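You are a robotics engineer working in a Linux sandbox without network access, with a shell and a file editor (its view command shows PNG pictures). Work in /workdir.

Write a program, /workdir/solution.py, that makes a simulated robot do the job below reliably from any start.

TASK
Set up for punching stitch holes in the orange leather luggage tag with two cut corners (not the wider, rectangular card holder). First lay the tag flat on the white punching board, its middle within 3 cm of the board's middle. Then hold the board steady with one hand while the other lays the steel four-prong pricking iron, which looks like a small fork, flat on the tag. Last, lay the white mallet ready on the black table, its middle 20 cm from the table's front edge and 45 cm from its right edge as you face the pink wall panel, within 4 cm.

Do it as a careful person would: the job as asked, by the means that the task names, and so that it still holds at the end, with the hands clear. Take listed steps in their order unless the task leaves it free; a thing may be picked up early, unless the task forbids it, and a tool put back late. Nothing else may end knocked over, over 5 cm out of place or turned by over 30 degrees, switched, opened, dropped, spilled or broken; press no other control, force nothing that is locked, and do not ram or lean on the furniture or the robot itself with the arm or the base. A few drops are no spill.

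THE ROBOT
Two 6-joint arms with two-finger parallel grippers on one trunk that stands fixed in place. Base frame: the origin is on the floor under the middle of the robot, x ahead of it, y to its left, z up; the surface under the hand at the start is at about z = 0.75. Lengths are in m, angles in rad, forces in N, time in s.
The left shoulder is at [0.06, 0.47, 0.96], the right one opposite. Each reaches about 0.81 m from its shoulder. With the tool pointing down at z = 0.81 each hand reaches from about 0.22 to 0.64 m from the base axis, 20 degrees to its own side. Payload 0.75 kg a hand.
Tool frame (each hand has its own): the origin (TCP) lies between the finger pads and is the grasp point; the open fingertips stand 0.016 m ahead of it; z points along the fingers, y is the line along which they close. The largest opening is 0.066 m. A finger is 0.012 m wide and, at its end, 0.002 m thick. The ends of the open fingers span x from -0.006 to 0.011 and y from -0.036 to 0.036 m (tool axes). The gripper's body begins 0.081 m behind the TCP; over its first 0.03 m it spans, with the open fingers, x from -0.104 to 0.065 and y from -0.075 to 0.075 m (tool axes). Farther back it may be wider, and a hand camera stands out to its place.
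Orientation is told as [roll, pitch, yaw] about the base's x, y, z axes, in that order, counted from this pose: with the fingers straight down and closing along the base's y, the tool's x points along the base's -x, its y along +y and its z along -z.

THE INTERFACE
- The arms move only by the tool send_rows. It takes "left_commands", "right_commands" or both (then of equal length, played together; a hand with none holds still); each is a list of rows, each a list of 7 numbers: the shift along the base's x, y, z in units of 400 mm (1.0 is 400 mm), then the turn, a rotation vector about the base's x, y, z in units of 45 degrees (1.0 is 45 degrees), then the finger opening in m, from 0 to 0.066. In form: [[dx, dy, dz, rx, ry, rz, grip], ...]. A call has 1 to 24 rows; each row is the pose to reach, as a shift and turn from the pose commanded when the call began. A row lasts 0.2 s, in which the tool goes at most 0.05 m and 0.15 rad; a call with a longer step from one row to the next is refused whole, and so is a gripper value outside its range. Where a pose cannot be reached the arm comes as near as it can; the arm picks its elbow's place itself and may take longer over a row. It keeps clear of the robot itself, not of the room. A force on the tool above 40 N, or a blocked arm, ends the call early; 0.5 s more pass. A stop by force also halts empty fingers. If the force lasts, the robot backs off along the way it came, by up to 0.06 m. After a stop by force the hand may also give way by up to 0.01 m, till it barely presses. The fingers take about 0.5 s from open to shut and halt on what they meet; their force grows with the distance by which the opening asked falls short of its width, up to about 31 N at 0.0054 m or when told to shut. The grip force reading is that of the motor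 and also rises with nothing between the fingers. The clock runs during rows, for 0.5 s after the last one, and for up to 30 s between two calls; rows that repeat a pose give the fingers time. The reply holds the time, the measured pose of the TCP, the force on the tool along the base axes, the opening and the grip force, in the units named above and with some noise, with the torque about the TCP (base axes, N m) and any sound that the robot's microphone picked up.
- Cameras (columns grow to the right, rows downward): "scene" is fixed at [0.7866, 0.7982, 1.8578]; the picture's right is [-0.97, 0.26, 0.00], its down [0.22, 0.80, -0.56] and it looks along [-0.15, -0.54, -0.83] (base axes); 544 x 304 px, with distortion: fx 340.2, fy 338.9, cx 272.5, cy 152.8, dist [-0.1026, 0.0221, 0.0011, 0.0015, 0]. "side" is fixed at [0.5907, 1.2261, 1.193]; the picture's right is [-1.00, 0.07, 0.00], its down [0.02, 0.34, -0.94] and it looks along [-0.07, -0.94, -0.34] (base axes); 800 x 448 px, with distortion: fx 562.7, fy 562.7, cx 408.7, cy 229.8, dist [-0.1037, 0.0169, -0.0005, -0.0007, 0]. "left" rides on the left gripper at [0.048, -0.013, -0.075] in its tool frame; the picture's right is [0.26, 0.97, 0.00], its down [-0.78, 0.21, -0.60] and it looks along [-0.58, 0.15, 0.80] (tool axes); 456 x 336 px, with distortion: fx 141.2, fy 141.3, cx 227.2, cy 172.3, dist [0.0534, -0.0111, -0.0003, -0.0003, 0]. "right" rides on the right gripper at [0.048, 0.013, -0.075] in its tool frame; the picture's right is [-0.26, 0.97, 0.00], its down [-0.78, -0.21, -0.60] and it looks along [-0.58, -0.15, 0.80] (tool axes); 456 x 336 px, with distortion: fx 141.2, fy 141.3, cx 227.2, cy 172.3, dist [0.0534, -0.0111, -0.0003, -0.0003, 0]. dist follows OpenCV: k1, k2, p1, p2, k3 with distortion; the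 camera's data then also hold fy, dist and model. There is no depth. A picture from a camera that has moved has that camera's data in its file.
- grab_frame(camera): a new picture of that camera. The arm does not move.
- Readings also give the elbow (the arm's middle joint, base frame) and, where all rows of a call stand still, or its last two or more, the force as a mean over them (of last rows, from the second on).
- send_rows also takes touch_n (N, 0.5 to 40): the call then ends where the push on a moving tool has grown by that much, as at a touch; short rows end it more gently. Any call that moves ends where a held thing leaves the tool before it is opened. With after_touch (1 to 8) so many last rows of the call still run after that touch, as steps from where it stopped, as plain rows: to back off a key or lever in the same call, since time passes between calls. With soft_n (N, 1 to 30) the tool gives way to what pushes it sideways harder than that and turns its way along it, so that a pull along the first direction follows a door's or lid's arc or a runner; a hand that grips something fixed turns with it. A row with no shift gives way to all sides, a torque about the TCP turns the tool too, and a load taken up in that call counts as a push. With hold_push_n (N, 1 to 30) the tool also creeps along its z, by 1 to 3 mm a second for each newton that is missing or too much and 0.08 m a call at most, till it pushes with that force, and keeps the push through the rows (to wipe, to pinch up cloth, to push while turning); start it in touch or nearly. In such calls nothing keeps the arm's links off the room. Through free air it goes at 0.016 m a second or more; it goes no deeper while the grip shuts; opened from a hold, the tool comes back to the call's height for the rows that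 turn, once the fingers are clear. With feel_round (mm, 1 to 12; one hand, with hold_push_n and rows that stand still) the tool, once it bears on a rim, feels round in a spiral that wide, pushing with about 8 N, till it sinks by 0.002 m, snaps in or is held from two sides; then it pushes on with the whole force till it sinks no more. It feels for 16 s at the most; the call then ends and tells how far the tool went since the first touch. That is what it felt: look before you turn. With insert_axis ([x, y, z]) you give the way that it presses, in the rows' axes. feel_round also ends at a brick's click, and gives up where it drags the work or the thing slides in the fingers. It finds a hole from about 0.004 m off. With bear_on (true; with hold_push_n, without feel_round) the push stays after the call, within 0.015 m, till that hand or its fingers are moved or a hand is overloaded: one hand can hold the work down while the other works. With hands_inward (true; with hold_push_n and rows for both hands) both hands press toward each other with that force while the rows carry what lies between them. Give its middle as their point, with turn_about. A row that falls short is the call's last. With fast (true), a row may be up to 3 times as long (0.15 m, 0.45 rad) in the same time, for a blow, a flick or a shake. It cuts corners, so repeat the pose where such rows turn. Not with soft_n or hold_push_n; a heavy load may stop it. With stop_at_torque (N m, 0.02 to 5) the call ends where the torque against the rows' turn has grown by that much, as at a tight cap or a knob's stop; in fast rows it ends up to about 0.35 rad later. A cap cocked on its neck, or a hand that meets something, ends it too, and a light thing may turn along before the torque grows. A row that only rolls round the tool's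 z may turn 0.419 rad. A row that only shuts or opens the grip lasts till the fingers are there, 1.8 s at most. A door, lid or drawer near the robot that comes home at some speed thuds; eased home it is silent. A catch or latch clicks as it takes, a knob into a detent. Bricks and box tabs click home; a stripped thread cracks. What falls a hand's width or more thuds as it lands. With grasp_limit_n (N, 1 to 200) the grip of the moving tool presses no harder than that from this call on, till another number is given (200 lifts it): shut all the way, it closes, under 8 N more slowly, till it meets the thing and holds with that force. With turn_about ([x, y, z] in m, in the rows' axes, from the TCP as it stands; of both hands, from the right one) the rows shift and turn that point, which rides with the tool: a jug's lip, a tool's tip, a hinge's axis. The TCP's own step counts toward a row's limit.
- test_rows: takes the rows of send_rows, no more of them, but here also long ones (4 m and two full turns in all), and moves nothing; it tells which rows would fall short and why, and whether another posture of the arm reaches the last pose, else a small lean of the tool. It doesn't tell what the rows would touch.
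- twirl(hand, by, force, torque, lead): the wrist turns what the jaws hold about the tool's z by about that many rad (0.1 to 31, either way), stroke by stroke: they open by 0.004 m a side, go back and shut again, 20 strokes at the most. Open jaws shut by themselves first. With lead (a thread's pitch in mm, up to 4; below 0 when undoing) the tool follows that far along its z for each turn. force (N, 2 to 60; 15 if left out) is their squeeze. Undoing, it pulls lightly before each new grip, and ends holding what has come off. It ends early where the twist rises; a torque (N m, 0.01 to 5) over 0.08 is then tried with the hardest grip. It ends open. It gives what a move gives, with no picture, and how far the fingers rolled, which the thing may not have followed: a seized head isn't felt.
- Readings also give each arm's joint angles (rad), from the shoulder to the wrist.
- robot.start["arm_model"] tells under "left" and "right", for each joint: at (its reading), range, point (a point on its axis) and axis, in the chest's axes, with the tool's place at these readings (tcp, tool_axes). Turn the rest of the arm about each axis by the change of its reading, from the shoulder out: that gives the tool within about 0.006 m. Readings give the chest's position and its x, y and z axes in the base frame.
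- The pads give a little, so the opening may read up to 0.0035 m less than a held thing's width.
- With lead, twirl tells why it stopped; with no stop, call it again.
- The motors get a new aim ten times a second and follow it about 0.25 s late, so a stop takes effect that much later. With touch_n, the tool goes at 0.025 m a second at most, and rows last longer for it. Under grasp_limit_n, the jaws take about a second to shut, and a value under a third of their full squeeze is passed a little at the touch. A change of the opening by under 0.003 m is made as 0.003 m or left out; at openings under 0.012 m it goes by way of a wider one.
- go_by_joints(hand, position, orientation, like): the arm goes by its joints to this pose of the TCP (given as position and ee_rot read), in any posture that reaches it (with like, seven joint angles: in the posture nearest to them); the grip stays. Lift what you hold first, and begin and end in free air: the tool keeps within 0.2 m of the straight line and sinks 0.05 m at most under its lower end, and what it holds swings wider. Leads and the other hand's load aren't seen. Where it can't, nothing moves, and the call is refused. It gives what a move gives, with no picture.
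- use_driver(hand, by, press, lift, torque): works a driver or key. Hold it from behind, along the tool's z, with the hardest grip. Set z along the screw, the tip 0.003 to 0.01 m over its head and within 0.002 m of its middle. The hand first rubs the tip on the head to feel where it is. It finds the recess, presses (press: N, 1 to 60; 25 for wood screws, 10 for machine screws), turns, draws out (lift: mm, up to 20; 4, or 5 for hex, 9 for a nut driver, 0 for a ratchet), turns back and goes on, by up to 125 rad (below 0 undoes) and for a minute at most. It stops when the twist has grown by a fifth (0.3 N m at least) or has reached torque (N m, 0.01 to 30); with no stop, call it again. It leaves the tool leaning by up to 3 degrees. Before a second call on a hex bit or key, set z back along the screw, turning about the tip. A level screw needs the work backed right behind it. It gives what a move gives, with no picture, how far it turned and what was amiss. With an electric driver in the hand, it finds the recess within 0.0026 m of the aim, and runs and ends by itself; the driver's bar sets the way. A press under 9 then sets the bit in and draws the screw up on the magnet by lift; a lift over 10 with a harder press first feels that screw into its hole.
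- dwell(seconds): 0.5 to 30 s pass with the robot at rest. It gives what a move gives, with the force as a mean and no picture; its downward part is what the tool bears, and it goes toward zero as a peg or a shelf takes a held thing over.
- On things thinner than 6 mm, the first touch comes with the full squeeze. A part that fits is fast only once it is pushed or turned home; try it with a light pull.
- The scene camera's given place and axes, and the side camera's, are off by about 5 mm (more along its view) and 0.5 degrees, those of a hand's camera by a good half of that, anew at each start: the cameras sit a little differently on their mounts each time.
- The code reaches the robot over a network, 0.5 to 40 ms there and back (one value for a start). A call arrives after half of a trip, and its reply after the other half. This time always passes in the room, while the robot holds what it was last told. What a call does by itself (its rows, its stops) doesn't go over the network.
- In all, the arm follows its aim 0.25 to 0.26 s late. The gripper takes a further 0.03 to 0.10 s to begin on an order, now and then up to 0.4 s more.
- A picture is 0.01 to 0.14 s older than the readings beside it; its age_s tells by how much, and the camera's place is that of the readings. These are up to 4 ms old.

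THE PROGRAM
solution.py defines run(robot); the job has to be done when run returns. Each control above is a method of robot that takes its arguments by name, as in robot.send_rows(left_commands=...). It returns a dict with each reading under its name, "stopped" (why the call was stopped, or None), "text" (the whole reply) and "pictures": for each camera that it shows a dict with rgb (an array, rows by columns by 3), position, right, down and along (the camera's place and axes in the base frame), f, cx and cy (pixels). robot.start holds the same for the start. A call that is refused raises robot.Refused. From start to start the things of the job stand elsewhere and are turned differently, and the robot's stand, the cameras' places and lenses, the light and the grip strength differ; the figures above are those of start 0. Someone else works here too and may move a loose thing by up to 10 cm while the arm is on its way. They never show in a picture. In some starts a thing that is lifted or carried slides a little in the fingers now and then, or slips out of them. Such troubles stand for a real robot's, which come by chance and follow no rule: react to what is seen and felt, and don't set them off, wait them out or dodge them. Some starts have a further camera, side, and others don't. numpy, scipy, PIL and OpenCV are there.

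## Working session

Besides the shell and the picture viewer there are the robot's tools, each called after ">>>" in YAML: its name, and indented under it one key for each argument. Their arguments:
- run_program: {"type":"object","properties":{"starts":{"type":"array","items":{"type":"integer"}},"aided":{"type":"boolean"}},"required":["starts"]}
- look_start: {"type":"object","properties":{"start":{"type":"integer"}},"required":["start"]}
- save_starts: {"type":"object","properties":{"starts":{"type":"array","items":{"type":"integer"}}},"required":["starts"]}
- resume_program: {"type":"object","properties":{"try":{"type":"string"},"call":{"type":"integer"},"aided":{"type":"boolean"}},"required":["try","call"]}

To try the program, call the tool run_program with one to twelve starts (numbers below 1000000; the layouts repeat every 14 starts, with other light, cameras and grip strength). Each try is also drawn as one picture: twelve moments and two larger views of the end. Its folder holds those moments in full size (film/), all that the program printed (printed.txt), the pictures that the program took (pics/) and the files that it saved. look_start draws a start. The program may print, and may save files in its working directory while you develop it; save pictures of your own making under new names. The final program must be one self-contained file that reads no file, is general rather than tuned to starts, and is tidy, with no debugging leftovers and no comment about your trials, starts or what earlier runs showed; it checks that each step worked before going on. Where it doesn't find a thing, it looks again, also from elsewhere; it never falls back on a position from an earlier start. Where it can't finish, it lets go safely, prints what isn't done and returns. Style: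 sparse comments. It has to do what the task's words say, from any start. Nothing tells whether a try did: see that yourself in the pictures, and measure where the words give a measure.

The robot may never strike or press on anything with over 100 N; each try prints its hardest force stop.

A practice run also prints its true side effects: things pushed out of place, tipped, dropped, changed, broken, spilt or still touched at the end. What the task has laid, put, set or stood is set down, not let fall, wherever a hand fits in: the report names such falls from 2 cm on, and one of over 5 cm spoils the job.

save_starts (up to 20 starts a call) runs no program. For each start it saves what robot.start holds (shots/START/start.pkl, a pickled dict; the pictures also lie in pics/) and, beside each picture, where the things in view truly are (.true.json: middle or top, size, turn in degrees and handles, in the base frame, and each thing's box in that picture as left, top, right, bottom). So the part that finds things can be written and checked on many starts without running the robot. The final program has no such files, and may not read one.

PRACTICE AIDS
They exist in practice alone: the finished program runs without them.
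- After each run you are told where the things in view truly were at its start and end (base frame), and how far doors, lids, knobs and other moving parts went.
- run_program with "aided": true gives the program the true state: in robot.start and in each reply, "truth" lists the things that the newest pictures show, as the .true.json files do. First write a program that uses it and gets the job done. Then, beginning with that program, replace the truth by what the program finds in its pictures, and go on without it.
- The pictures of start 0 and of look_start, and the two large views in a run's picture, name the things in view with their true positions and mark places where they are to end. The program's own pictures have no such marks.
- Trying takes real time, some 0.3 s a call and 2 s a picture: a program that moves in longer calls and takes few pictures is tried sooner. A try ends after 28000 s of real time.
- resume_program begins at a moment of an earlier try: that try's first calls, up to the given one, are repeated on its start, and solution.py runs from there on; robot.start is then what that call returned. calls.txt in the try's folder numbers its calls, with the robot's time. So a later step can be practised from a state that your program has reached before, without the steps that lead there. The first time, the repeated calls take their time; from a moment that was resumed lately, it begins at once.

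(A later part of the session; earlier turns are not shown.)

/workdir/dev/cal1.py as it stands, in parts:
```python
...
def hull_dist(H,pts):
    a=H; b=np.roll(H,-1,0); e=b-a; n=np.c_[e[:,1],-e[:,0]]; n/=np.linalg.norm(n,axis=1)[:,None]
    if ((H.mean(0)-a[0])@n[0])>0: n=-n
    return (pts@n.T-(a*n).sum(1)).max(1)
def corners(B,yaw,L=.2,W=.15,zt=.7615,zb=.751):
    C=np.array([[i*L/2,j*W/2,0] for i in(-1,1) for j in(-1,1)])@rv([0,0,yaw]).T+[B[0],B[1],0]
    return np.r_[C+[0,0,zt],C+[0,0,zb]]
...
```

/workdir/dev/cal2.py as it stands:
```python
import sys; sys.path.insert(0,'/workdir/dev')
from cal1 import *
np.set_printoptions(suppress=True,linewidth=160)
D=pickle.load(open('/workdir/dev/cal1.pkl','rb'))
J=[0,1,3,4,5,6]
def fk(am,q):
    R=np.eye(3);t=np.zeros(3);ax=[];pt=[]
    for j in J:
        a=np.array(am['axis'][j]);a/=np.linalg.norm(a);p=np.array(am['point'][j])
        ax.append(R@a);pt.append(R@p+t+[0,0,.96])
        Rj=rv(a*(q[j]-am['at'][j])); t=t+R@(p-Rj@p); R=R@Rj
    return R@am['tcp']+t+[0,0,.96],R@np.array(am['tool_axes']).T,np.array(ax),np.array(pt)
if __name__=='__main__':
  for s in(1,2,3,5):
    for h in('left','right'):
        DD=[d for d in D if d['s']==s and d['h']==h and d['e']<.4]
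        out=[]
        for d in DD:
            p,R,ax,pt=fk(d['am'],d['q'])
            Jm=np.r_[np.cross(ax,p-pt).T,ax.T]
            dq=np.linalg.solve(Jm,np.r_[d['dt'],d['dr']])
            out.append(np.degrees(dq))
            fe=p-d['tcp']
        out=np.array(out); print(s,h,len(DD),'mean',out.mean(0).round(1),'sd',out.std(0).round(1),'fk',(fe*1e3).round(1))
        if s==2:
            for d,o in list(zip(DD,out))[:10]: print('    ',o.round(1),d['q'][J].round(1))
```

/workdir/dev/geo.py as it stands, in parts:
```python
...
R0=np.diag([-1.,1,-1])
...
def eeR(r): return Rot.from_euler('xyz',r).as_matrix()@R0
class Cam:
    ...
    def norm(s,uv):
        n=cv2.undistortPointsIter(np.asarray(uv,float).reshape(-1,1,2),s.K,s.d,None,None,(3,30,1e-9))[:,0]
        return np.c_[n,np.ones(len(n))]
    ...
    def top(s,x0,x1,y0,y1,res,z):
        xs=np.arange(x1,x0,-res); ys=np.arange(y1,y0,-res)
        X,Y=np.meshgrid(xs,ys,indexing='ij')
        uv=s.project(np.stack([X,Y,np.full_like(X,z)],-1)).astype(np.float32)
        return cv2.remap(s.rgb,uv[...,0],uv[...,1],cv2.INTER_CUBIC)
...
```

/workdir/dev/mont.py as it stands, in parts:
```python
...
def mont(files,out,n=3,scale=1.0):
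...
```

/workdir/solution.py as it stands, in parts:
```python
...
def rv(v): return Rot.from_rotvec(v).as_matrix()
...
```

```bash
cd /workdir; cat > dev/cal3.py <<'E'
import sys; sys.path.insert(0,'/workdir/dev')
from cal2 import *
def grav(p,R,ax,pt):
    ms=[(1,0.8,(pt[1]+pt[2])/2),(2,0.6,(pt[2]+pt[3])/2),(3,0.3,pt[4]),(5,0.7,p+R@[-0.02,0,-0.10])]
    tau=np.zeros(6)
    for j in range(6):
        for k,m,c in ms:
            if k>=j: tau[j]+=ax[j]@np.cross(c-pt[j],[0,0,-9.81*m])
    return tau
def campose(d,x,mode):
    dq=x[:6].copy()
    if mode>=1: dq+=x[12:18]*d['tau']
    if mode>=2: dq+=x[22:28]*np.tanh(d['tau']/0.1)
    if mode>=3: dq+=x[28:34]*(d['q'][J]-d['qm'])
    q=d['q'].copy(); q[J]+=dq
    p,R,_,_=fk(d['am'],q)
    dR=R@d['R0'].T; cam=d['cam']
    return p+dR@(cam.p-d['p0'])+R@x[6:9], dR@cam.R@rv(x[9:12])
for s in(1,2,3,5):
    for h in('left','right'):
        DD=[d for d in D if d['s']==s and d['h']==h and d['e']<.45]
        if len(DD)<5: continue
        qm=np.mean([d['q'][J] for d in DD],0)
        for d in DD:
            d['p0'],d['R0'],ax,pt=fk(d['am'],d['q']); d['tau']=grav(d['p0'],d['R0'],ax,pt); d['n']=d['cam'].norm(d['pts'][::4])[:,:2]; d['qm']=qm
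        T=DD[0]['T']
        for mode in(0,1,2,3):
            def res(x,split=False):
                C=corners(T['centre'],np.radians(T['yaw'])+x[18],.2+x[19],.15+x[20]); out=[]
                for d in DD:
                    p,R=campose(d,x,mode); q=(C-p)@R; q=q[:,:2]/q[:,2:]
                    H=q[cv2.convexHull(q.astype(np.float32),returnPoints=False)[:,0]]
                    out.append(hull_dist(H,d['n'])*141-x[21])
                if split: return out
                return np.r_[np.concatenate(out),x[:6]/.1,x[6:9]/.002,x[9:12]/.004,x[12:18]/.05,x[18]/.005,x[19:21]/.001,x[22:28]/.03,x[28:34]/.05]
            r=least_squares(res,np.zeros(34),x_scale=.01,loss='soft_l1',f_scale=.5,max_nfev=25)
            x=r.x; o=res(x,True)
            print(s,h[0],mode,'rms %.2f'%np.sqrt(np.mean(np.concatenate(o)**2)),'off',np.degrees(x[:6]).round(1),'mt',(x[6:9]*1e3).round(0),np.degrees(x[9:12]).round(1),'c',np.degrees(x[13:17]).round(1),'b%.2f'%x[21],(x[19:21]*1e3).round(1), np.degrees(x[23:28]).round(1) if mode==2 else np.degrees(x[28:34]).round(1) if mode==3 else '')
E
time python3 dev/cal3.py
```

```text
1 l 0 rms 0.49 off [-1.   1.1 -0.2  3.3 -0.9 -1.7] mt [ 2.  0. -2.] [-0.8  0.4  0.1] c [-0. -0.  0. -0.] b-1.30 [ 1.  -0.4] 
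1 l 1 rms 0.49 off [-1.   1.3 -1.9  3.4 -0.7 -1.9] mt [ 4.  2. -2.] [-1.2  0.1  0. ] c [-0.   0.5 -0.1 -1.5] b-0.12 [-3.4 -5.3] 
1 l 2 rms 0.44 off [-1.1  0.9 -0.4  3.5 -0.5 -1.8] mt [ 3.  1. -2.] [-1.   0.2  0.1] c [-0.   0.1 -0.  -0.5] b-1.08 [ 0.6 -0.7] [ 0.1 -0.   0.1 -0.4 -0.2]
1 l 3 rms 0.40 off [-1.1  2.1 -0.1  3.3 -0.3 -1.8] mt [ 4.  2. -1.] [-0.9  0.1  0. ] c [-0.2 -0.  -0.4 -1. ] b-1.15 [ 0.2 -0.7] [-0.  -0.1 -0.9 -0.4 -0.9  0.2]
1 r 0 rms 0.39 off [ 0.1  0.1  0.8 -1.4  0.  -3.1] mt [ 1. -3. -6.] [0.4 0.2 0.1] c [ 0. -0.  0.  0.] b-1.37 [4.6 1. ] 
1 r 1 rms 0.34 off [ 0.2  2.   0.9 -1.7  0.4 -3.3] mt [  1.  -0. -12.] [ 0.5 -0.2 -0.1] c [-0.1 -0.3 -1.3 -0.5] b-1.32 [4.7 0.4] 
1 r 2 rms 0.32 off [ 0.2  2.1  0.4 -1.9  0.5 -3.3] mt [  1.   0. -12.] [ 0.5 -0.2 -0.1] c [-0.1 -0.2 -1.2 -0.6] b-1.24 [4.4 0.2] [ 0.2  0.  -0.4 -0.   0.2]
1 r 3 rms 0.31 off [ 0.4  3.2 -1.1 -2.   0.4 -3.2] mt [  1.   1. -11.] [ 0.3 -0.2 -0.1] c [-0.2  0.1 -1.3 -0.3] b-1.28 [ 1.9 -1.6] [-0.8  0.2 -0.1 -0.3 -0.  -0.1]
2 l 0 rms 0.49 off [ 0.8  0.9 -0.4 -1.4 -1.2 -0.6] mt [ 2. -1. -2.] [-0.2  0.   0. ] c [ 0. -0.  0.  0.] b-1.00 [0.1 0.7] 
2 l 1 rms 0.44 off [ 0.9  0.1 -1.6 -1.5 -1.2 -0.8] mt [ 2. -1.  1.] [-0.3  0.1  0.1] c [ 0.   0.5  0.6 -0.3] b-0.96 [-0.   0.4] 
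2 l 2 rms 0.42 off [ 0.9  0.  -2.9 -1.5 -1.1 -0.7] mt [ 3. -1.  2.] [-0.4  0.   0. ] c [ 0.   0.9  0.8 -0.1] b-0.84 [-0.3  0.1] [ 0.  -0.2 -0.1 -0.3 -0.3]
2 l 3 rms 0.40 off [ 0.9 -2.1  0.1 -1.5 -1.  -0.7] mt [ 4. -1. -0.] [-0.2 -0.  -0. ] c [ 0.4  0.  -0.2 -0.9] b-0.74 [-0.4  0.2] [ 0.2 -2.1 -0.5 -0.3 -0.8  0.2]
2 r 0 rms 0.44 off [ 1.4  0.5 -0.2 -4.2 -0.7  3.9] mt [ 4.  6. -0.] [-0.6 -0.5 -0.1] c [0. 0. 0. 0.] b-0.60 [ 1.3 -0.6] 
2 r 1 rms 0.41 off [ 1.5  1.8 -1.4 -4.2 -0.3  4.1] mt [ 5.  6. -3.] [-0.8 -0.4 -0.1] c [-0.1  0.1 -0.4 -0.4] b-0.47 [ 0.5 -1.4] 
2 r 2 rms 0.40 off [ 1.4  1.5 -1.3 -4.2 -0.2  4. ] mt [ 5.  6. -3.] [-0.8 -0.5 -0.1] c [-0.1  0.1 -0.2 -0.1] b-0.46 [ 0.6 -1.3] [ 0.1 -0.1 -0.1 -0.3 -0.3]
2 r 3 rms 0.39 off [ 1.4  1.  -0.6 -4.3 -0.1  4.1] mt [ 5.  5. -2.] [-0.7 -0.4 -0.1] c [-0.1  0.  -0.9  0.1] b-0.45 [ 1.7 -0.3] [ 0.3  0.1 -0.  -0.7 -0.   0. ]
3 l 0 rms 0.43 off [ 0.1  0.4  0.8 -0.6 -0.7  1.5] mt [  5.  -4. -14.] [-0.4  0.1  0.1] c [-0. -0.  0. -0.] b-0.83 [ 1.8 -1.7] 
3 l 1 rms 0.42 off [-0.   0.2  1.7 -0.2 -0.5  1.3] mt [  5.  -3. -14.] [-0.4  0.2  0.1] c [ 0.  -0.2  0.8  0.2] b-0.88 [ 2.5 -0.9] 
3 l 2 rms 0.42 off [-0.1  0.1  1.4 -0.8 -0.6  1.3] mt [  5.  -3. -14.] [-0.4  0.1  0.1] c [ 0.  -0.2  0.9  0.5] b-0.87 [ 2.5 -0.9] [ 0.   0.1 -0.7 -0.1 -0.2]
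3 l 3 rms 0.38 off [-0.2 -4.4  3.2 -1.6 -0.1  1.6] mt [  6.  -3. -10.] [-0.3 -0.  -0. ] c [ 1.  -0.9 -1.9  0.6] b-0.99 [ 2.8 -0.6] [-0.2 -6.1 -0.4 -2.1 -0.7 -0.5]
5 l 0 rms 0.36 off [ 0.9 -0.1  0.9 -2.8 -1.3 -0.6] mt [-1.  1. -0.] [0.  0.2 0.1] c [ 0. -0.  0.  0.] b-0.78 [ 2.6 -0.7] 
5 l 1 rms 0.35 off [ 0.9  0.5  1.  -2.9 -1.1 -0.5] mt [-1. -0. -1.] [0.  0.2 0.1] c [-0.  -0.2 -0.1  0.2] b-0.74 [ 2.5 -1. ] 
5 l 2 rms 0.32 off [ 1.   0.2  0.7 -3.7 -1.3 -0.5] mt [-0.  1. -1.] [0.1 0.1 0.1] c [-0.  -0.  -0.2 -0.3] b-0.68 [ 2.2 -1.4] [ 0.   0.1 -0.8  0.   0.1]
5 l 3 rms 0.30 off [ 1.3 -0.7  2.6 -3.5 -1.7 -0.6] mt [-0.  1. -4.] [-0.   0.1  0. ] c [ 0.2 -0.6  0.8  0.5] b-0.58 [ 1.5 -2. ] [ 0.  -1.1  0.1  1.1  0.7  0.3]
5 r 0 rms 0.43 off [-0.5  0.2  0.8  1.1 -0.9  1.2] mt [-4.  2. -5.] [-0.1  0.   0. ] c [-0. -0. -0.  0.] b-1.58 [4.5 0.9] 
5 r 1 rms 0.36 off [-0.2 -1.  -0.6  0.9 -1.4  1.6] mt [-2. -1. -5.] [0.1 0.4 0.1] c [ 0.1  0.6 -0.3 -1.2] b-1.47 [3.9 0.2] 
5 r 2 rms 0.36 off [-0.2 -0.8 -0.5  1.4 -1.4  1.6] mt [-2. -1. -5.] [0.2 0.4 0.1] c [ 0.1  0.5 -0.5 -0.7] b-1.49 [4.  0.1] [-0.1 -0.   0.6 -0.1  0. ]
5 r 3 rms 0.35 off [ 0.   0.1 -0.1  1.9 -1.5  1.6] mt [-1. -1. -6.] [-0.1  0.3  0.1] c [-0.   0.4 -0.2 -0.8] b-1.38 [ 3.2 -0.3] [ 0.1  0.3 -0.2  0.6  0.2  0.3]
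real	0m45.263s
user	1m26.053s
sys	0m0.141s
```

```bash
cd /workdir; python3 - <<'E'
import sys; sys.path.insert(0,'dev')
from geo import *
import pickle
st,log=pickle.load(open('runs/002_start0/log.pkl','rb'))
sn=[Cam(r['pictures'][c]) for k,c,_,_,r in log if k=='snap']
a=sn[3].top(.25,.41,-.22,-.11,.0003,.753)
b=sn[7].top(.29,.45,.13,.24,.0003,.754)
c=sn[10].top(.51,.67,.12,.23,.0003,.757)
d=sn[3].top(.30,.46,-.11,0,.0003,.7615)
im=np.hstack([cv2.resize(i,(367,534)) for i in (a,b,c,d)])
cv2.imwrite('/tmp/m.png',im[:,:,::-1])
for s in range(0,20,3):
    d=pickle.load(open(f'shots/{s}/start.pkl','rb'))
    for h in('left',):
        c=Cam(d['pictures'][h]); R=eeR(d[h+'_ee_rot'])
        print(s,((c.p-d[h+'_position'])@R).round(4),(R.T@c.R)[:,2].round(3),c.K[0,0],c.K[:2,2],c.d,d['pictures']['scene']['f'])
E
```

```text
0 [ 0.0483 -0.0123 -0.0742] [-0.577  0.153  0.802] 141.2 [227.2 172.3] [ 0.0534 -0.0111 -0.0003 -0.0003  0.    ] 340.2
3 [ 0.046  -0.0122 -0.0717] [-0.577  0.152  0.802] 141.2 [227.2 172.3] [ 0.0534 -0.0111 -0.0003 -0.0003  0.    ] 353.2
6 [ 0.0478 -0.0125 -0.0742] [-0.578  0.151  0.802] 141.2 [227.2 172.3] [ 0.0534 -0.0111 -0.0003 -0.0003  0.    ] 361.7
9 [ 0.0486 -0.0128 -0.0745] [-0.576  0.151  0.803] 141.2 [227.2 172.3] [ 0.0534 -0.0111 -0.0003 -0.0003  0.    ] 381.4
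12 [ 0.048  -0.0129 -0.0744] [-0.577  0.153  0.803] 141.2 [227.2 172.3] [ 0.0534 -0.0111 -0.0003 -0.0003  0.    ] 342.7
15 [ 0.0478 -0.0131 -0.074 ] [-0.577  0.151  0.802] 141.2 [227.2 172.3] [ 0.0534 -0.0111 -0.0003 -0.0003  0.    ] 333.7
18 [ 0.0486 -0.013  -0.0742] [-0.577  0.152  0.802] 141.2 [227.2 172.3] [ 0.0534 -0.0111 -0.0003 -0.0003  0.    ] 381.4
```

View /tmp/m.png

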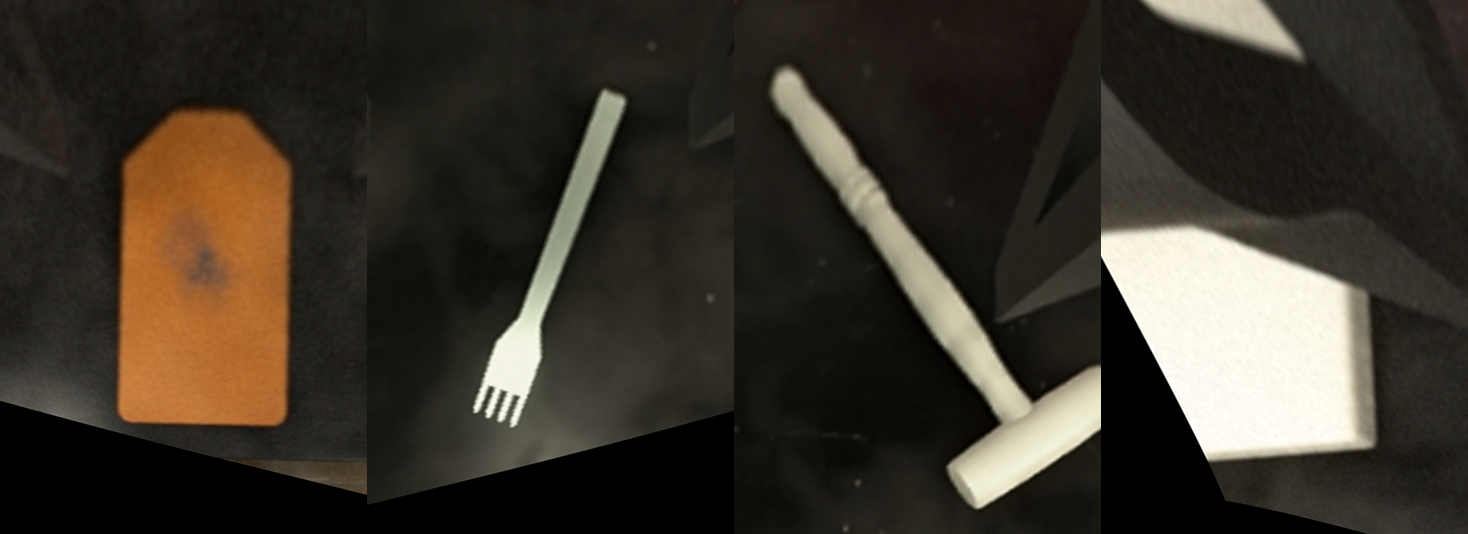

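```bash
cd /workdir; cat > dev/kin.py <<'E'
from geo import *
L1,L2,L3=np.hypot(.3,.06),.3,.1997
def Rz(a): c,s=np.cos(a),np.sin(a); return np.array([[c,-s,0],[s,c,0],[0,0,1]])
def Ry(a): c,s=np.cos(a),np.sin(a); return np.array([[c,0,s],[0,1,0],[-s,0,c]])
def ik(S,p,R):
    w=p-L3*R[:,2]-S; d=np.linalg.norm(w); r=np.hypot(w[0],w[1])
    q0=np.arctan2(w[1],w[0])
    q2=np.arccos(np.clip((d*d-L1*L1-L2*L2)/(2*L1*L2),-1,1))
    q1=np.arctan2(r,w[2])-np.arctan2(L2*np.sin(q2),L1+L2*np.cos(q2))
    M=(Rz(q0)@Ry(q1+q2)).T@R
    return np.array([q0,q1,q2,np.arctan2(M[1,2],M[0,2]),np.arccos(np.clip(M[2,2],-1,1)),np.arctan2(M[2,1],-M[2,0])])
def fk(S,q,full=False):
    A=Rz(q[0]); B=A@Ry(q[1]); C=B@Ry(q[2]); D=C@Rz(q[3]); E=D@Ry(q[4]); R=E@Rz(q[5])
    e=S+L1*B[:,2]; w=e+L2*C[:,2]; p=w+L3*R[:,2]
    if full: return p,R,np.array([A[:,2],B[:,1],B[:,1],C[:,2],D[:,1],R[:,2]]),np.array([S,S,e,w,w,w])
    return p,R
SH={'left':np.array([.06,.47,.96]),'right':np.array([.06,-.47,.96])}
E
cat > dev/fr.py <<'E'
import sys; sys.path.insert(0,'/workdir/dev')
from kin import *
import pickle
np.set_printoptions(suppress=True,linewidth=160)
import numpy as np
for s in(1,2,3,5):
    st,log=pickle.load(open(f'/workdir/runs/003_start{s}/log.pkl','rb'))
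    for h in('left','right'):
        S=SH[h]; X=[];Y=[];DQ=[];prev=None
        for hh,p,R,r,f in log:
            if hh!=h: continue
            Rc=R@eeR(st[h+'_ee_rot']).T@R0 if 0 else R
            pm,Rm=np.array(r[h+'_position']),eeR(r[h+'_ee_rot'])
            qm=ik(S,pm,Rm); qc=ik(S,p,Rc)
            _,_,ax,pt=fk(S,qm,True)
            tau=np.cross(ax,pm-pt)@r[h+'_contact_force']+ax@r[h+'_torque']
            X.append(tau);Y.append(qm-qc);DQ.append(qm-prev if prev is not None else qm*0); prev=qm
        X,Y,DQ=np.array(X),np.array(Y),np.array(DQ)
        if s==1: print(qm.round(2),r[h+'_joint angles'],np.linalg.norm(fk(S,qm,True)[3][2]-r[h+'_elbow']))
        o=[]
        for j in range(6):
            A=np.c_[X[:,j],np.ones(len(X))]; c=np.linalg.lstsq(A,Y[:,j],rcond=None)[0]
            o.append('%5.1f %5.1f (%3.1f)'%(c[0]*1e3,c[1]*1e3,np.std(A@c-Y[:,j])*1e3))
        print(s,h[0],' | '.join(o))
        print('     tau+',[round(float(np.median(X[DQ[:,j]>.03,j])),2) for j in range(6)],'tau-',[round(float(np.median(X[DQ[:,j]<-.03,j])),2) for j in range(6)])
E
python3 dev/fr.py
```

```text
[-0.61  0.23  1.65 -0.63  1.04  1.04] [0.611, 0.035, 0.0, 1.845, 0.632, 1.035, -1.038] 0.0005943569466881699
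1 l   2.0  10.9 (4.0) |   7.4   1.5 (13.9) |   0.1 -10.8 (12.2) |   8.1 -19.8 (10.7) |   2.2  26.4 (14.6) | -40.7  13.7 (15.6)
     tau+ [-1.56, 1.17, -4.06, 0.17, 2.5, 0.03] tau- [0.49, 0.38, 5.06, 0.52, -2.08, -0.01]
[ 0.92  0.62  1.09  0.07  1.12 -0.79] [0.394, -0.131, 0.0, 1.916, 0.005, 1.354, 0.389] 0.1706442788701585
1 r   0.6  -9.6 (3.5) |   1.8  14.9 (15.9) |   0.6 -19.0 (14.3) |   0.7  20.0 (8.4) |   1.1  28.9 (12.6) | -104.7  -6.8 (15.0)
     tau+ [-0.21, 1.62, -4.0, 0.2, 2.49, -0.0] tau- [0.89, 0.19, 5.45, -0.28, -2.59, 0.03]
2 l   0.3   8.7 (5.1) |   0.9  14.6 (22.4) |  -0.4 -27.4 (26.7) |   0.8 -20.4 (12.5) |   0.3  33.0 (25.9) | -122.1   7.0 (21.9)
     tau+ [-2.34, 2.6, -4.33, -0.0, 5.17, -0.01] tau- [0.79, 0.4, 6.07, 0.56, -2.32, -0.0]
2 r   0.9  -7.0 (4.6) |  -5.6  10.1 (12.1) |   1.0  -4.5 (11.5) |   2.6  13.5 (9.5) |  -0.0  13.3 (16.8) | -50.8  -5.8 (13.6)
     tau+ [-1.08, 1.75, -4.37, -0.45, 3.07, 0.04] tau- [1.85, 0.1, 6.06, 0.24, -2.23, 0.03]
3 l   2.2  11.1 (3.8) |  -1.9  11.8 (9.6) |   0.8 -12.4 (4.8) |   2.0 -13.9 (7.1) |   0.7  25.5 (6.3) |  88.8   4.9 (11.3)
     tau+ [0.72, 0.99, -4.16, 0.28, 2.47, -0.02] tau- [-0.57, 0.01, 4.86, 0.74, -2.15, 0.04]
3 r   1.4  -9.0 (4.5) |  -6.2  26.5 (12.3) |   0.7 -17.5 (8.3) |  -2.0  20.9 (15.7) |  -0.3  34.6 (8.9) | -181.8 -15.7 (17.6)
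     tau+ [-0.8, 2.41, -4.74, 0.33, 3.98, 0.02] tau- [-0.86, 0.29, 5.87, -0.09, -2.97, -0.03]
5 l   1.1  12.0 (5.8) |  -0.4  18.3 (17.2) |   0.4 -35.3 (15.3) |  -5.0 -12.7 (13.4) |   1.3  54.9 (9.9) |  58.2  -0.9 (20.6)
     tau+ [-1.88, 1.29, -4.9, 0.38, 3.46, -0.02] tau- [-0.39, -0.04, 5.81, 0.68, -1.28, -0.02]
5 r   1.0 -11.3 (4.5) |  -3.6  17.5 (13.0) |   1.5 -12.1 (10.5) |  -5.7  11.7 (6.4) |  -1.5  28.0 (9.9) |  55.3  -3.7 (7.8)
     tau+ [0.25, 1.11, -3.85, 0.47, 2.89, -0.02] tau- [-1.15, 0.55, 4.92, -0.54, -2.44, -0.01]
```

```bash
cd /workdir; cat > dev/fr.py <<'E'
import sys; sys.path.insert(0,'/workdir/dev')
from kin import *
import pickle
from scipy.optimize import least_squares
np.set_printoptions(suppress=True,linewidth=160)
for s in(1,2,3,5):
    st,log=pickle.load(open(f'/workdir/runs/003_start{s}/log.pkl','rb'))
    for h in('left',):
        S=SH[h]; L=[l for l in log if l[0]==h]
        qm=np.array([ik(S,np.array(r[h+'_position']),eeR(r[h+'_ee_rot'])) for _,p,R,r,f in L])
        qc=np.array([ik(S,p,R@eeR(st[h+'_ee_rot']).T@R0) for _,p,R,r,f in L])
        dq=np.diff(qc,axis=0,prepend=qc[:1])
        print(s,st[h+'_ee_rot'])
        for i in range(1,9 if s>1 else 14): print('  ',((qm-qc)[i]*1e3).round(0),np.sign(dq[i])*(abs(dq[i])>.03),L[i][3][h+'_contact_force'],L[i][3][h+'_torque'])
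E
python3 dev/fr.py
```

```text
1 [0.009, 0.009, -0.002]
   [  1.  12. -25.   3.  34. -13.] [ 1.  1. -1. -1.  1.  1.] [-22.4, 9.6, -4.5] [0.0, -0.3, 0.21]
   [  6.  38. -28.  -5.  40.   7.] [-1. -1.  1.  1. -1. -1.] [12.4, -12.1, 0.1] [0.01, 0.14, -0.05]
   [  6.  15. -19.  -9.  20.  19.] [-1. -1.  1.  1. -1. -1.] [9.9, -10.7, 1.0] [-0.23, -0.05, -0.03]
   [  2.   1. -13.   3.  33. -15.] [ 1.  1. -1. -1.  1.  1.] [-14.3, 9.8, -4.2] [-0.03, -0.34, 0.16]
   [  1.   5. -20.  -5.  43.  -4.] [ 0.  1. -1.  1. -0.  0.] [-14.4, 11.7, -3.8] [0.08, 0.33, -0.06]
   [ 4. 34. -4. -7. 15.  9.] [-1. -1.  1.  1. -1. -1.] [3.9, -3.9, -6.0] [-0.28, -0.11, -0.02]
   [  1.  -3. -11.  10.  27. -10.] [ 1. -1.  1. -1. -1.  1.] [-10.9, 2.3, -1.7] [0.06, -0.32, 0.12]
   [ 8. 32. -9. -4. 29.  4.] [-1. -1. -0.  1.  1. -0.] [1.8, -0.5, -8.8] [-0.23, -0.17, 0.03]
   [  3.  22. -18.  -9.  28.   7.] [ 1. -1.  1. -1. -1. -1.] [13.7, -7.0, 2.4] [0.04, 0.36, -0.12]
   [  8. -14.  -1. -19.  19.  25.] [-1.  1. -0.  1. -1. -1.] [-6.4, 11.4, -1.4] [0.26, 0.25, 0.08]
   [ 2. -9. -2.  4. 28. -4.] [ 1.  1. -0. -1.  1.  1.] [-14.2, 3.2, -1.5] [0.09, -0.28, 0.1]
   [ 12.   9. -20. -25.  37.  32.] [-1. -1.  1.  1. -1. -1.] [13.0, -4.8, 1.2] [0.14, 0.34, -0.04]
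   [ 6. -7. -7. -3. 33.  1.] [ 1.  1. -1. -1.  1.  1.] [-11.5, 5.8, -4.4] [0.06, -0.14, 0.03]
2 [0.012, 0.009, -0.002]
   [  0.   8. -30.  10.  35. -25.] [ 1.  1. -1. -1.  1.  1.] [-19.7, 4.4, -4.5] [0.04, -0.27, 0.22]
   [  9.  24. -49.  -7.  47. -12.] [-1.  1. -1.  1.  1. -1.] [-18.1, 18.7, -4.6] [-0.11, 0.01, 0.0]
   [  1.  51. -41.  -7.  44.  -1.] [ 1. -1.  1.  1. -1. -1.] [25.4, -15.3, 2.9] [0.08, 0.34, -0.13]
   [  2.  -7.  -9. -10.  15.  16.] [-1. -1.  1.  1. -1. -1.] [-5.7, 16.9, -3.9] [-0.3, 0.01, -0.14]
   [-2. -6. -3. -8. 17. 10.] [ 0.  1. -1. -0. -1.  1.] [-7.2, 17.2, -1.6] [0.28, 0.04, 0.14]
   [ -2.  23. -45.   0.  42. -23.] [ 1.  1. -1. -1.  1.  1.] [-25.1, 14.7, -7.1] [-0.06, -0.29, 0.18]
   [ 11.  16. -19. -16.  30.  23.] [-1. -1.  1.  1. -1. -1.] [12.7, -7.8, -0.5] [0.09, 0.25, -0.02]
   [  0.  -1. -17.   7.  34. -16.] [ 1.  1. -1. -1.  1.  1.] [-17.5, 5.6, -2.7] [-0.02, -0.27, 0.21]
3 [0.005, 0.011, -0.001]
   [  5.  -5.  -4.   6.  21. -14.] [-1.  1. -1. -0.  1.  1.] [-9.8, 4.5, -1.1] [0.05, -0.32, 0.16]
   [ 6.  1. -8. -9. 30.  6.] [-1.  1. -1.  1. -1. -1.] [-11.5, 10.1, -1.9] [0.14, 0.38, -0.13]
   [ 10.  25.  -5. -10.  14.   8.] [-1. -0. -1.  1.  1. -1.] [-1.0, 2.7, -5.5] [-0.42, -0.18, 0.05]
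   [ -3.   4. -13.   7.  22. -17.] [ 1. -1.  1. -1. -1.  1.] [-16.8, -0.1, -4.5] [0.19, -0.31, 0.22]
   [ 10.  18. -21. -12.  27.  15.] [-1. -1.  1.  1. -1. -1.] [12.9, -2.5, 4.0] [0.03, 0.45, -0.09]
   [ 5.  0. -8.  2. 21. -7.] [-1.  1. -1. -1.  1.  1.] [-11.9, 8.2, -5.6] [-0.06, -0.4, 0.18]
   [ -0.   6.  -8.  -1.  17. -14.] [ 1.  1. -1. -1.  1.  1.] [-19.6, 8.7, -2.4] [-0.07, -0.37, 0.24]
   [  7.  21. -17.  -0.  33.   0.] [ 1. -1.  1. -0. -1. -1.] [12.8, -4.4, 3.1] [-0.1, 0.4, -0.24]
5 [0.014, 0.009, -0.002]
   [ -1.   2. -35.  17.  47. -33.] [ 1.  1. -1. -1.  1.  1.] [-18.5, 5.8, -4.4] [-0.04, -0.31, 0.26]
   [  9.  -5. -21.  -3.  49.  -0.] [-1. -0. -1.  1.  1. -1.] [-14.0, 15.4, -6.4] [-0.34, -0.17, 0.11]
   [  7.   6. -31.  -3.  48.   0.] [ 1.  0. -0. -1.  0. -1.] [-18.0, 9.7, -5.4] [0.16, 0.03, -0.11]
   [ 17.  12. -35. -19.  46.  26.] [-1. -1.  1.  1. -1. -1.] [13.2, -8.2, 1.4] [-0.08, 0.03, -0.01]
   [  7.  -5. -15.   7.  38. -19.] [-1.  1. -1. -1.  1.  1.] [-14.4, 13.2, -1.8] [-0.13, -0.26, 0.22]
   [  2.  12. -39.   4.  52. -23.] [ 1.  1. -1.  1.  1.  1.] [-21.8, 10.7, -4.2] [-0.25, -0.21, 0.24]
   [  1.  40. -46.   5.  37. -22.] [ 1. -1.  1. -1.  1.  1.] [15.5, -9.8, 1.3] [0.01, -0.36, 0.22]
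   [11. -7. -3. -7. 40.  5.] [-1.  1. -1.  1. -1. -1.] [-16.0, 11.3, -2.7] [0.12, 0.36, -0.14]
```

```bash
cd /workdir
cat > dev/p1.py <<'E'
"""Set up a leather tag, a pricking iron and a mallet for punching stitch holes."""
import cv2
import numpy as np
from scipy.ndimage import map_coordinates
from scipy.spatial.transform import Rotation

TABLE_Z = 0.75
OPEN = 0.066
UP = np.array([0.0, 0.0, 1.0])
TOOL_DOWN = np.diag([-1.0, 1.0, -1.0])
SHELF_LOW = np.array([-0.30, -0.61, 0.775])     # the plate that carries the arms
SHELF_HIGH = np.array([0.182, 0.61, 0.838])


class Trouble(Exception):
    """A step cannot be finished."""


# ---------------------------------------------------------------- geometry

def rot_z(a):
    c, s = np.cos(a), np.sin(a)
    return np.array([[c, -s, 0], [s, c, 0], [0, 0, 1]])


def rot_y(a):
    c, s = np.cos(a), np.sin(a)
    return np.array([[c, 0, s], [0, 1, 0], [-s, 0, c]])


def rot_vec(v):
    return cv2.Rodrigues(np.asarray(v, float))[0]


def wrap(a, period=2 * np.pi):
    return (a + period / 2) % period - period / 2


def heading(a):
    return np.array([np.cos(a), np.sin(a)])


def turn(points, a):
    return np.asarray(points) @ rot_z(a)[:2, :2].T


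def to_world(place, points):
    return turn(points, place[2]) + place[:2]


def to_local(place, points):
    return turn(np.asarray(points) - place[:2], -place[2])


def at_height(points, z):
    return np.concatenate([points, np.broadcast_to(z, points.shape[:-1])[..., None]], -1)


def tool_axes(pose):
    """A pose is x, y, z, roll, pitch, yaw of the grasp point."""
    return rot_z(pose[5]) @ rot_y(pose[4]) @ rot_vec([pose[3], 0, 0]) @ TOOL_DOWN


class Chain:
    """One arm as waist, shoulder, elbow and a three-joint wrist."""

    def __init__(self, model, chest):
        points = np.array(model["point"])
        self.shoulder = points[1] + chest
        self.upper = np.linalg.norm(points[3] - points[1])
        self.fore = np.linalg.norm(points[5] - points[3])
        self.hand = np.linalg.norm(np.array(model["tcp"]) - points[5])

    def joints(self, position, axes):
        w = position - self.hand * axes[:, 2] - self.shoulder
        a, b = self.upper, self.fore
        elbow = np.arccos(np.clip((w @ w - a * a - b * b) / (2 * a * b), -1, 1))
        lift = np.arctan2(np.hypot(w[0], w[1]), w[2]) - np.arctan2(b * np.sin(elbow), a + b * np.cos(elbow))
        waist = np.arctan2(w[1], w[0])
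        m = (rot_z(waist) @ rot_y(lift + elbow)).T @ axes
        return np.array([waist, lift, elbow, np.arctan2(m[1, 2], m[0, 2]),
                         np.arccos(np.clip(m[2, 2], -1, 1)), np.arctan2(m[2, 1], -m[2, 0])])

    def forward(self, q):
        """Tool position and axes, then each joint's axis and a point on it."""
        waist = rot_z(q[0])
        upper = waist @ rot_y(q[1])
        fore = upper @ rot_y(q[2])
        rolled = fore @ rot_z(q[3])
        axes = rolled @ rot_y(q[4]) @ rot_z(q[5])
        elbow = self.shoulder + self.upper * upper[:, 2]
        wrist = elbow + self.fore * fore[:, 2]
        return (wrist + self.hand * axes[:, 2], axes,
                np.array([UP, upper[:, 1], upper[:, 1], fore[:, 2], rolled[:, 1], axes[:, 2]]),
                np.array([self.shoulder, self.shoulder, elbow, wrist, wrist, wrist]))


# ---------------------------------------------------------------- things

class Shape:
    """A thing's outline, symmetric about its x axis; sizes are given in mm."""

    def __init__(self, name, half, top, rim, step, channel, period=2 * np.pi):
        half = np.array(half, float) / 1000
        self.name, self.channel, self.period = name, channel, period
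        self.top, self.rim = top / 1000, rim / 1000
        self.corners = np.vstack([half, half[::-1] * [1, -1]])
        self.half_size = half.max(0)
        points, normals = [], []
        for a, b in zip(self.corners, np.roll(self.corners, -1, 0)):
            length = np.linalg.norm(b - a)
            n = int(round(1000 * length / step))
            for i in range(n):
                points.append(a + (b - a) * (i + 0.5) / n)
                normals.append(np.array([b[1] - a[1], a[0] - b[0]]) / length)
        self.points, self.normals = np.array(points), np.array(normals)

    def distance(self, place, points):
        """How far points lie outside the thing's bounding rectangle."""
        d = np.abs(to_local(place, points)) - self.half_size
        return np.linalg.norm(np.maximum(d, 0), axis=-1) + np.minimum(d.max(-1), 0)


BOARD = Shape("board", [(100, 75), (-100, 75)], 11.5, 11, 12, "white", np.pi)
TAG = Shape("tag", [(47.5, 10), (32.5, 25), (-47.5, 25)], 2.8, 2.5, 6, "orange")
IRON = Shape("pricking iron", [(52.5, 3.7), (-20, 3.7), (-29, 7), (-51, 7)], 5, 3.5, 4.5, "white")
MALLET = Shape("mallet", [(72, 4), (60, 5.2), (30, 5.6), (20, 4.6), (-20, 6.2), (-55, 4.4), (-55, 25), (-72.5, 25)],
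               17, 7.5, 7, "white")
TABLE = Shape("table", [(440, 610), (-440, 610)], 0, 0, 20, "dark", np.pi)


# ---------------------------------------------------------------- seeing

class Camera:
    """A camera and the estimated errors of its mount and of the arm that carries it."""

    def __init__(self, name, picture, chain=None, position=np.zeros(3), axes=np.eye(3)):
        self.name, self.chain = name, chain
        self.mount = axes.T @ (np.array(picture["position"]) - position)
        self.mount_axes = axes.T @ picture_axes(picture)
        if chain:
            self.sigma = np.r_[np.radians([1.2, 1.2, 1.5, 3, 1.5, 3]), [0.003] * 3, [0.005] * 3, 0.7]
        else:
            self.sigma = np.r_[[1e-6] * 6, [0.006] * 3, [0.009] * 3, 0.5]
        self.error = np.zeros(13)       # joint offsets, mount shift, mount turn, edge bias in pixels
        self.fits = 0


def picture_axes(picture):
    u, _, vt = np.linalg.svd(np.array([picture["right"], picture["down"], picture["along"]], float).T)
    return u @ vt


class View:
    """One picture, with the pose of its camera as corrected so far."""

    PLAY = np.radians([0.15, 0.2, 0.25, 0.5, 0.4, 0.5])     # joint error from one posture to the next

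    def __init__(self, camera, picture, gap=OPEN):
        self.camera, self.gap = camera, gap
        self.focal = np.array([picture["f"], picture.get("fy", picture["f"])])
        self.centre = np.array([picture["cx"], picture["cy"]])
        self.dist = np.array(picture.get("dist", np.zeros(5)), float)
        rgb = cv2.GaussianBlur(np.asarray(picture["rgb"], np.float32), (0, 0), 0.5)
        self.channels = {"white": rgb.min(-1), "orange": rgb[..., 0] - rgb[..., 2], "dark": -rgb.max(-1)}
        self.size = np.array(rgb.shape[1::-1])
        self.play = np.zeros(6)
        self.free = np.ones(rgb.shape[:2], np.uint8)
        if camera.chain:
            axes = picture_axes(picture) @ camera.mount_axes.T
            self.q = camera.chain.joints(np.array(picture["position"]) - axes @ camera.mount, axes)
            self.mask_fingers()
        self.update()

    def mask_fingers(self):
        outline = np.array([(-0.008, -0.002, 0.018), (0.012, -0.002, 0.018), (0.012, 0.005, 0.018),
                            (-0.008, 0.005, 0.018), (0.020, -0.002, -0.030), (0.022, 0.020, -0.030),
                            (-0.020, -0.002, -0.050), (0.023, -0.002, -0.050), (0.025, 0.045, -0.045),
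                            (-0.020, 0.045, -0.060), (-0.020, -0.002, -0.080)])
        self.position, self.axes = self.camera.mount, self.camera.mount_axes
        for side in (-1, 1):
            pixels = self.project((outline + [0, self.gap / 2, 0]) * [1, side, 1])[0]
            cv2.fillConvexPoly(self.free, cv2.convexHull(pixels.astype(np.int32)), 0)
        self.free = cv2.erode(self.free, np.ones((5, 5), np.uint8))
        self.free[-40:] = 0

    def update(self):
        camera = self.camera
        tool, axes = np.zeros(3), np.eye(3)
        if camera.chain:
            tool, axes, self.joint_axes, self.joint_points = camera.chain.forward(
                self.q + camera.error[:6] + self.play)
        self.tool, self.tool_axes = tool, axes
        self.position = tool + axes @ (camera.mount + camera.error[6:9])
        self.axes = axes @ rot_vec(camera.error[9:12]) @ camera.mount_axes

    def project(self, points):
        local = (points - self.position) @ self.axes
        depth = np.maximum(local[..., 2], 1e-4)
        x, y = local[..., 0] / depth, local[..., 1] / depth
        r2 = x * x + y * y
        ahead = r2 < (4.0 if self.camera.chain else 1.5)
        r2 = np.minimum(r2, 4.0)
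        k1, k2, p1, p2, k3 = self.dist
        gain = 1 + r2 * (k1 + r2 * (k2 + r2 * k3))
        x, y = np.clip(x, -20, 20), np.clip(y, -20, 20)
        bent = np.stack([x * gain + 2 * p1 * x * y + p2 * (r2 + 2 * x * x),
                         y * gain + p1 * (r2 + 2 * y * y) + 2 * p2 * x * y], -1)
        return bent * self.focal + self.centre, ahead

    def sample(self, channel, points):
        """The channel's values at points of the room, and which of those are in sight."""
        pixels, seen = self.project(points)
        seen &= ((pixels > 1) & (pixels < self.size - 2)).all(-1)
        pixels = np.clip(pixels, 0, self.size - 1)
        seen &= self.free[pixels[..., 1].astype(int), pixels[..., 0].astype(int)] > 0
        for z in (SHELF_LOW[2], SHELF_HIGH[2]):
            share = (z - points[..., 2:]) / (self.position[2] - points[..., 2:])
            cross = points[..., :2] + share * (self.position[:2] - points[..., :2])
            seen &= ~((cross > SHELF_LOW[:2]) & (cross < SHELF_HIGH[:2] + 0.004)).all(-1)
        return map_coordinates(self.channels[channel], [pixels[..., 1], pixels[..., 0]], order=1), seen

    def pixel_size(self, points, normals):
        """Metres along each normal that shift an edge by one pixel."""
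        here = self.project(points)[0]
        across = self.project(points + 0.001 * at_height(normals, 0.0))[0] - here
        along = self.project(points + 0.001 * at_height(turn(normals, np.pi / 2), 0.0))[0] - here
        area = np.abs(across[:, 0] * along[:, 1] - across[:, 1] * along[:, 0])
        return np.clip(0.001 * np.linalg.norm(along, axis=1) / (area + 1e-9), 1e-4, 0.03)


class Sighting:
    """The edge points of one thing in one view."""

    def __init__(self, view, shape, place, floor):
        self.view, self.shape, self.floor = view, shape, floor
        self.place = np.array(place, float)

    def find_edges(self, reach):
        view, shape = self.view, self.shape
        normals = turn(shape.normals, self.place[2])
        points = at_height(to_world(self.place, shape.points), self.floor + shape.rim)
        scale = view.pixel_size(points, normals)
        steps = np.arange(-reach - 1, reach + 1.01, 0.5)
        lines = points[:, None] + at_height(normals * scale[:, None], 0.0)[:, None] * steps[:, None]
        values, seen = view.sample(shape.channel, lines)
        seen = seen[:, np.abs(steps) <= 2.5].all(1)
        drop = values[:, :-4] - values[:, 4:]
        steps = steps[2:-2]
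        best = np.argmax(drop * (1 - 0.3 * np.abs(steps) / reach), 1)
        peak = drop[np.arange(len(best)), best]
        weight = np.maximum(drop - 0.6 * peak[:, None], 0) * (np.abs(steps - steps[best][:, None]) <= 1.5)
        shift = weight @ steps / (weight.sum(1) + 1e-9)
        keep = seen & (peak > max(12.0, 0.2 * np.percentile(peak[seen], 75) if seen.any() else 0))
        self.in_sight = seen
        self.index, self.scale = np.flatnonzero(keep), scale[keep]
        edge = (points + at_height(normals * (scale * shift)[:, None], 0.0))[keep]
        self.rays = (edge - view.position) @ view.axes
        # Where a side face shows, the edge lies somewhere between the face's top and foot.
        slant = np.maximum(((view.position - edge)[:, :2] * normals[keep]).sum(1), 0) / (view.position[2] - self.floor)
        face = shape.rim * (slant > 0) if shape is BOARD else np.zeros(len(edge))
        self.height = self.floor + shape.rim - 0.4 * face
        self.sigma = np.sqrt((0.6 * self.scale) ** 2 + (0.6 * face * slant) ** 2 + 0.0005 ** 2)

    def residuals(self, place):
        """Misfits across the outline, with their slopes by the thing's place and by the camera's errors."""
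        view, shape = self.view, self.shape
        rays = self.rays @ view.axes.T
        hit = view.position + rays * ((self.height - view.position[2]) / rays[:, 2])[:, None]
        normals = turn(shape.normals[self.index], place[2])
        misfit = ((hit[:, :2] - to_world(place, shape.points[self.index])) * normals).sum(1)
        arm = hit[:, :2] - place[:2]
        by_place = -np.c_[normals, arm[:, 0] * normals[:, 1] - arm[:, 1] * normals[:, 0]]
        slope = np.c_[normals, -(rays[:, :2] * normals).sum(1) / rays[:, 2]]
        by_camera = np.zeros((len(hit), 13))
        if view.camera.chain:
            by_camera[:, :6] = (np.cross(view.joint_axes, hit[:, None] - view.joint_points) * slope[:, None]).sum(-1)
        by_camera[:, 6:9] = slope @ view.tool_axes
        by_camera[:, 9:12] = np.cross(hit - view.position, slope) @ view.tool_axes
        if shape is BOARD:
            by_camera[:, 12] = -self.scale
            misfit = misfit - view.camera.error[12] * self.scale
        return misfit / self.sigma, by_place / self.sigma[:, None], by_camera / self.sigma[:, None]

    def refine(self, reaches):
        """Fit the outline to the edges, letting the camera's pose give a little."""
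        camera = self.view.camera
        give = np.r_[0.05, 0.05, 0.3, View.PLAY if camera.fits >= 3 else camera.sigma[:6] + 0.003]
        saved = self.view.play.copy()
        for reach in reaches:
            self.find_edges(reach)
            if len(self.index) < 8:
                self.support = self.visible = 0.0
                break
            for _ in range(3):
                r, by_place, by_camera = self.residuals(self.place)
                jac = np.c_[by_place, by_camera[:, :6]]
                w = 1 / (1 + (r / reach) ** 2)
                step = np.linalg.solve(jac.T * w @ jac + np.diag(give ** -2),
                                       -jac.T @ (w * r) - np.r_[0, 0, 0, self.view.play] / give ** 2)
                self.place += step[:3]
                self.view.play += step[3:]
                self.view.update()
        else:
            self.visible = self.in_sight.mean()
            self.support = (np.abs(self.residuals(self.place)[0]) < 2.2).sum() / self.in_sight.sum()
        self.view.play = saved
        self.view.update()


def candidates(view, shape, floor, centre, radius, yaws=None, least=0.55):
    """Places within radius of centre where the picture's edges agree best with the outline."""
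    cell = 0.004 if shape is BOARD else 0.002
    margin = int(np.linalg.norm(shape.half_size) / cell) + 2
    n = int(radius / cell) + margin
    ticks = np.arange(-n, n + 1) * cell
    grid = np.stack(np.meshgrid(ticks, ticks, indexing="ij"), -1) + centre
    points = at_height(grid, floor + shape.rim)
    image, seen = view.sample(shape.channel, points)
    sight = view.position - points
    seen &= sight[..., 2] > 0.4 * np.linalg.norm(sight, axis=-1)
    gx, gy = np.gradient(cv2.GaussianBlur(image, (0, 0), 0.8))
    norm = -1.0 * seen / (np.hypot(gx, gy) + 8)
    gx, gy = (gx * norm).astype(np.float32).ravel(), (gy * norm).astype(np.float32).ravel()

    likely = np.linalg.norm(grid - centre, axis=-1) <= radius
    if yaws is None:
        yaws = np.arange(0, shape.period, np.radians(4))
        if shape is BOARD:
            likely &= cv2.blur(1.0 * (image > 100), (21, 21)) > 0.5
        elif shape is TAG:
            likely &= cv2.blur(1.0 * (image > 45), (15, 15)) > 0.5
        else:
            likely &= seen & (cv2.morphologyEx(image, cv2.MORPH_TOPHAT, np.ones((11, 11), np.uint8)) > 25)
    if shape in (BOARD, TAG):
        likely[::2] = likely[:, ::2] = False
    cells = np.flatnonzero(likely)
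    if not len(cells):
        return []
    scores = np.empty((len(yaws), len(cells)), np.float32)
    for k, yaw in enumerate(yaws):
        index = cells[:, None] + np.rint(turn(shape.points, yaw) / cell).astype(int) @ [len(ticks), 1]
        normals = turn(shape.normals, yaw).astype(np.float32)
        count = np.maximum(seen.ravel()[index].sum(1), least * len(normals))
        scores[k] = (gx[index] @ normals[:, 0] + gy[index] @ normals[:, 1]) / count
    spots = grid.reshape(-1, 2)[cells]
    found = []
    while len(found) < 4 and scores.max() > max(0.22, 0.7 * found[0][0] if found else 0):
        k, i = np.unravel_index(scores.argmax(), scores.shape)
        found.append((scores[k, i], np.r_[spots[i], yaws[k]]))
        scores[np.ix_(np.abs(wrap(yaws - yaws[k], shape.period)) < 0.4,
                      np.linalg.norm(spots - spots[i], axis=1) < 0.02)] = 0
    return found
E
cat > dev/t1.py <<'E'
import sys; sys.path.insert(0,'/workdir/dev')
from p1 import *
import pickle,mont
st,log=pickle.load(open('/workdir/runs/002_start0/log.pkl','rb'))
def mkcam(st,h):
    ch=Chain(st['arm_model'][h],np.array(st['chest position']))
    return Camera(h,st['pictures'][h],ch,np.array(st[h+'_position']),tool_axes(np.r_[0,0,0,st[h+'_ee_rot']]))
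sn=[(c,r['pictures'][c]) for k,c,_,_,r in log if k=='snap']
ims=[]
for i,g in((3,.066),(5,0.),(6,.066)):
    c,p=sn[i]; v=View(mkcam(st,c),p,g)
    im=np.clip(p['rgb'][:,:,::-1]*1.8,0,255).astype(np.uint8).copy()
    cv2.drawContours(im,cv2.findContours(v.free,cv2.RETR_LIST,cv2.CHAIN_APPROX_NONE)[0],-1,(0,255,0),1); ims.append(im)
mont.mont(ims,'/tmp/m.png',3)
E
python3 dev/t1.py
```

```text
(no output)
```

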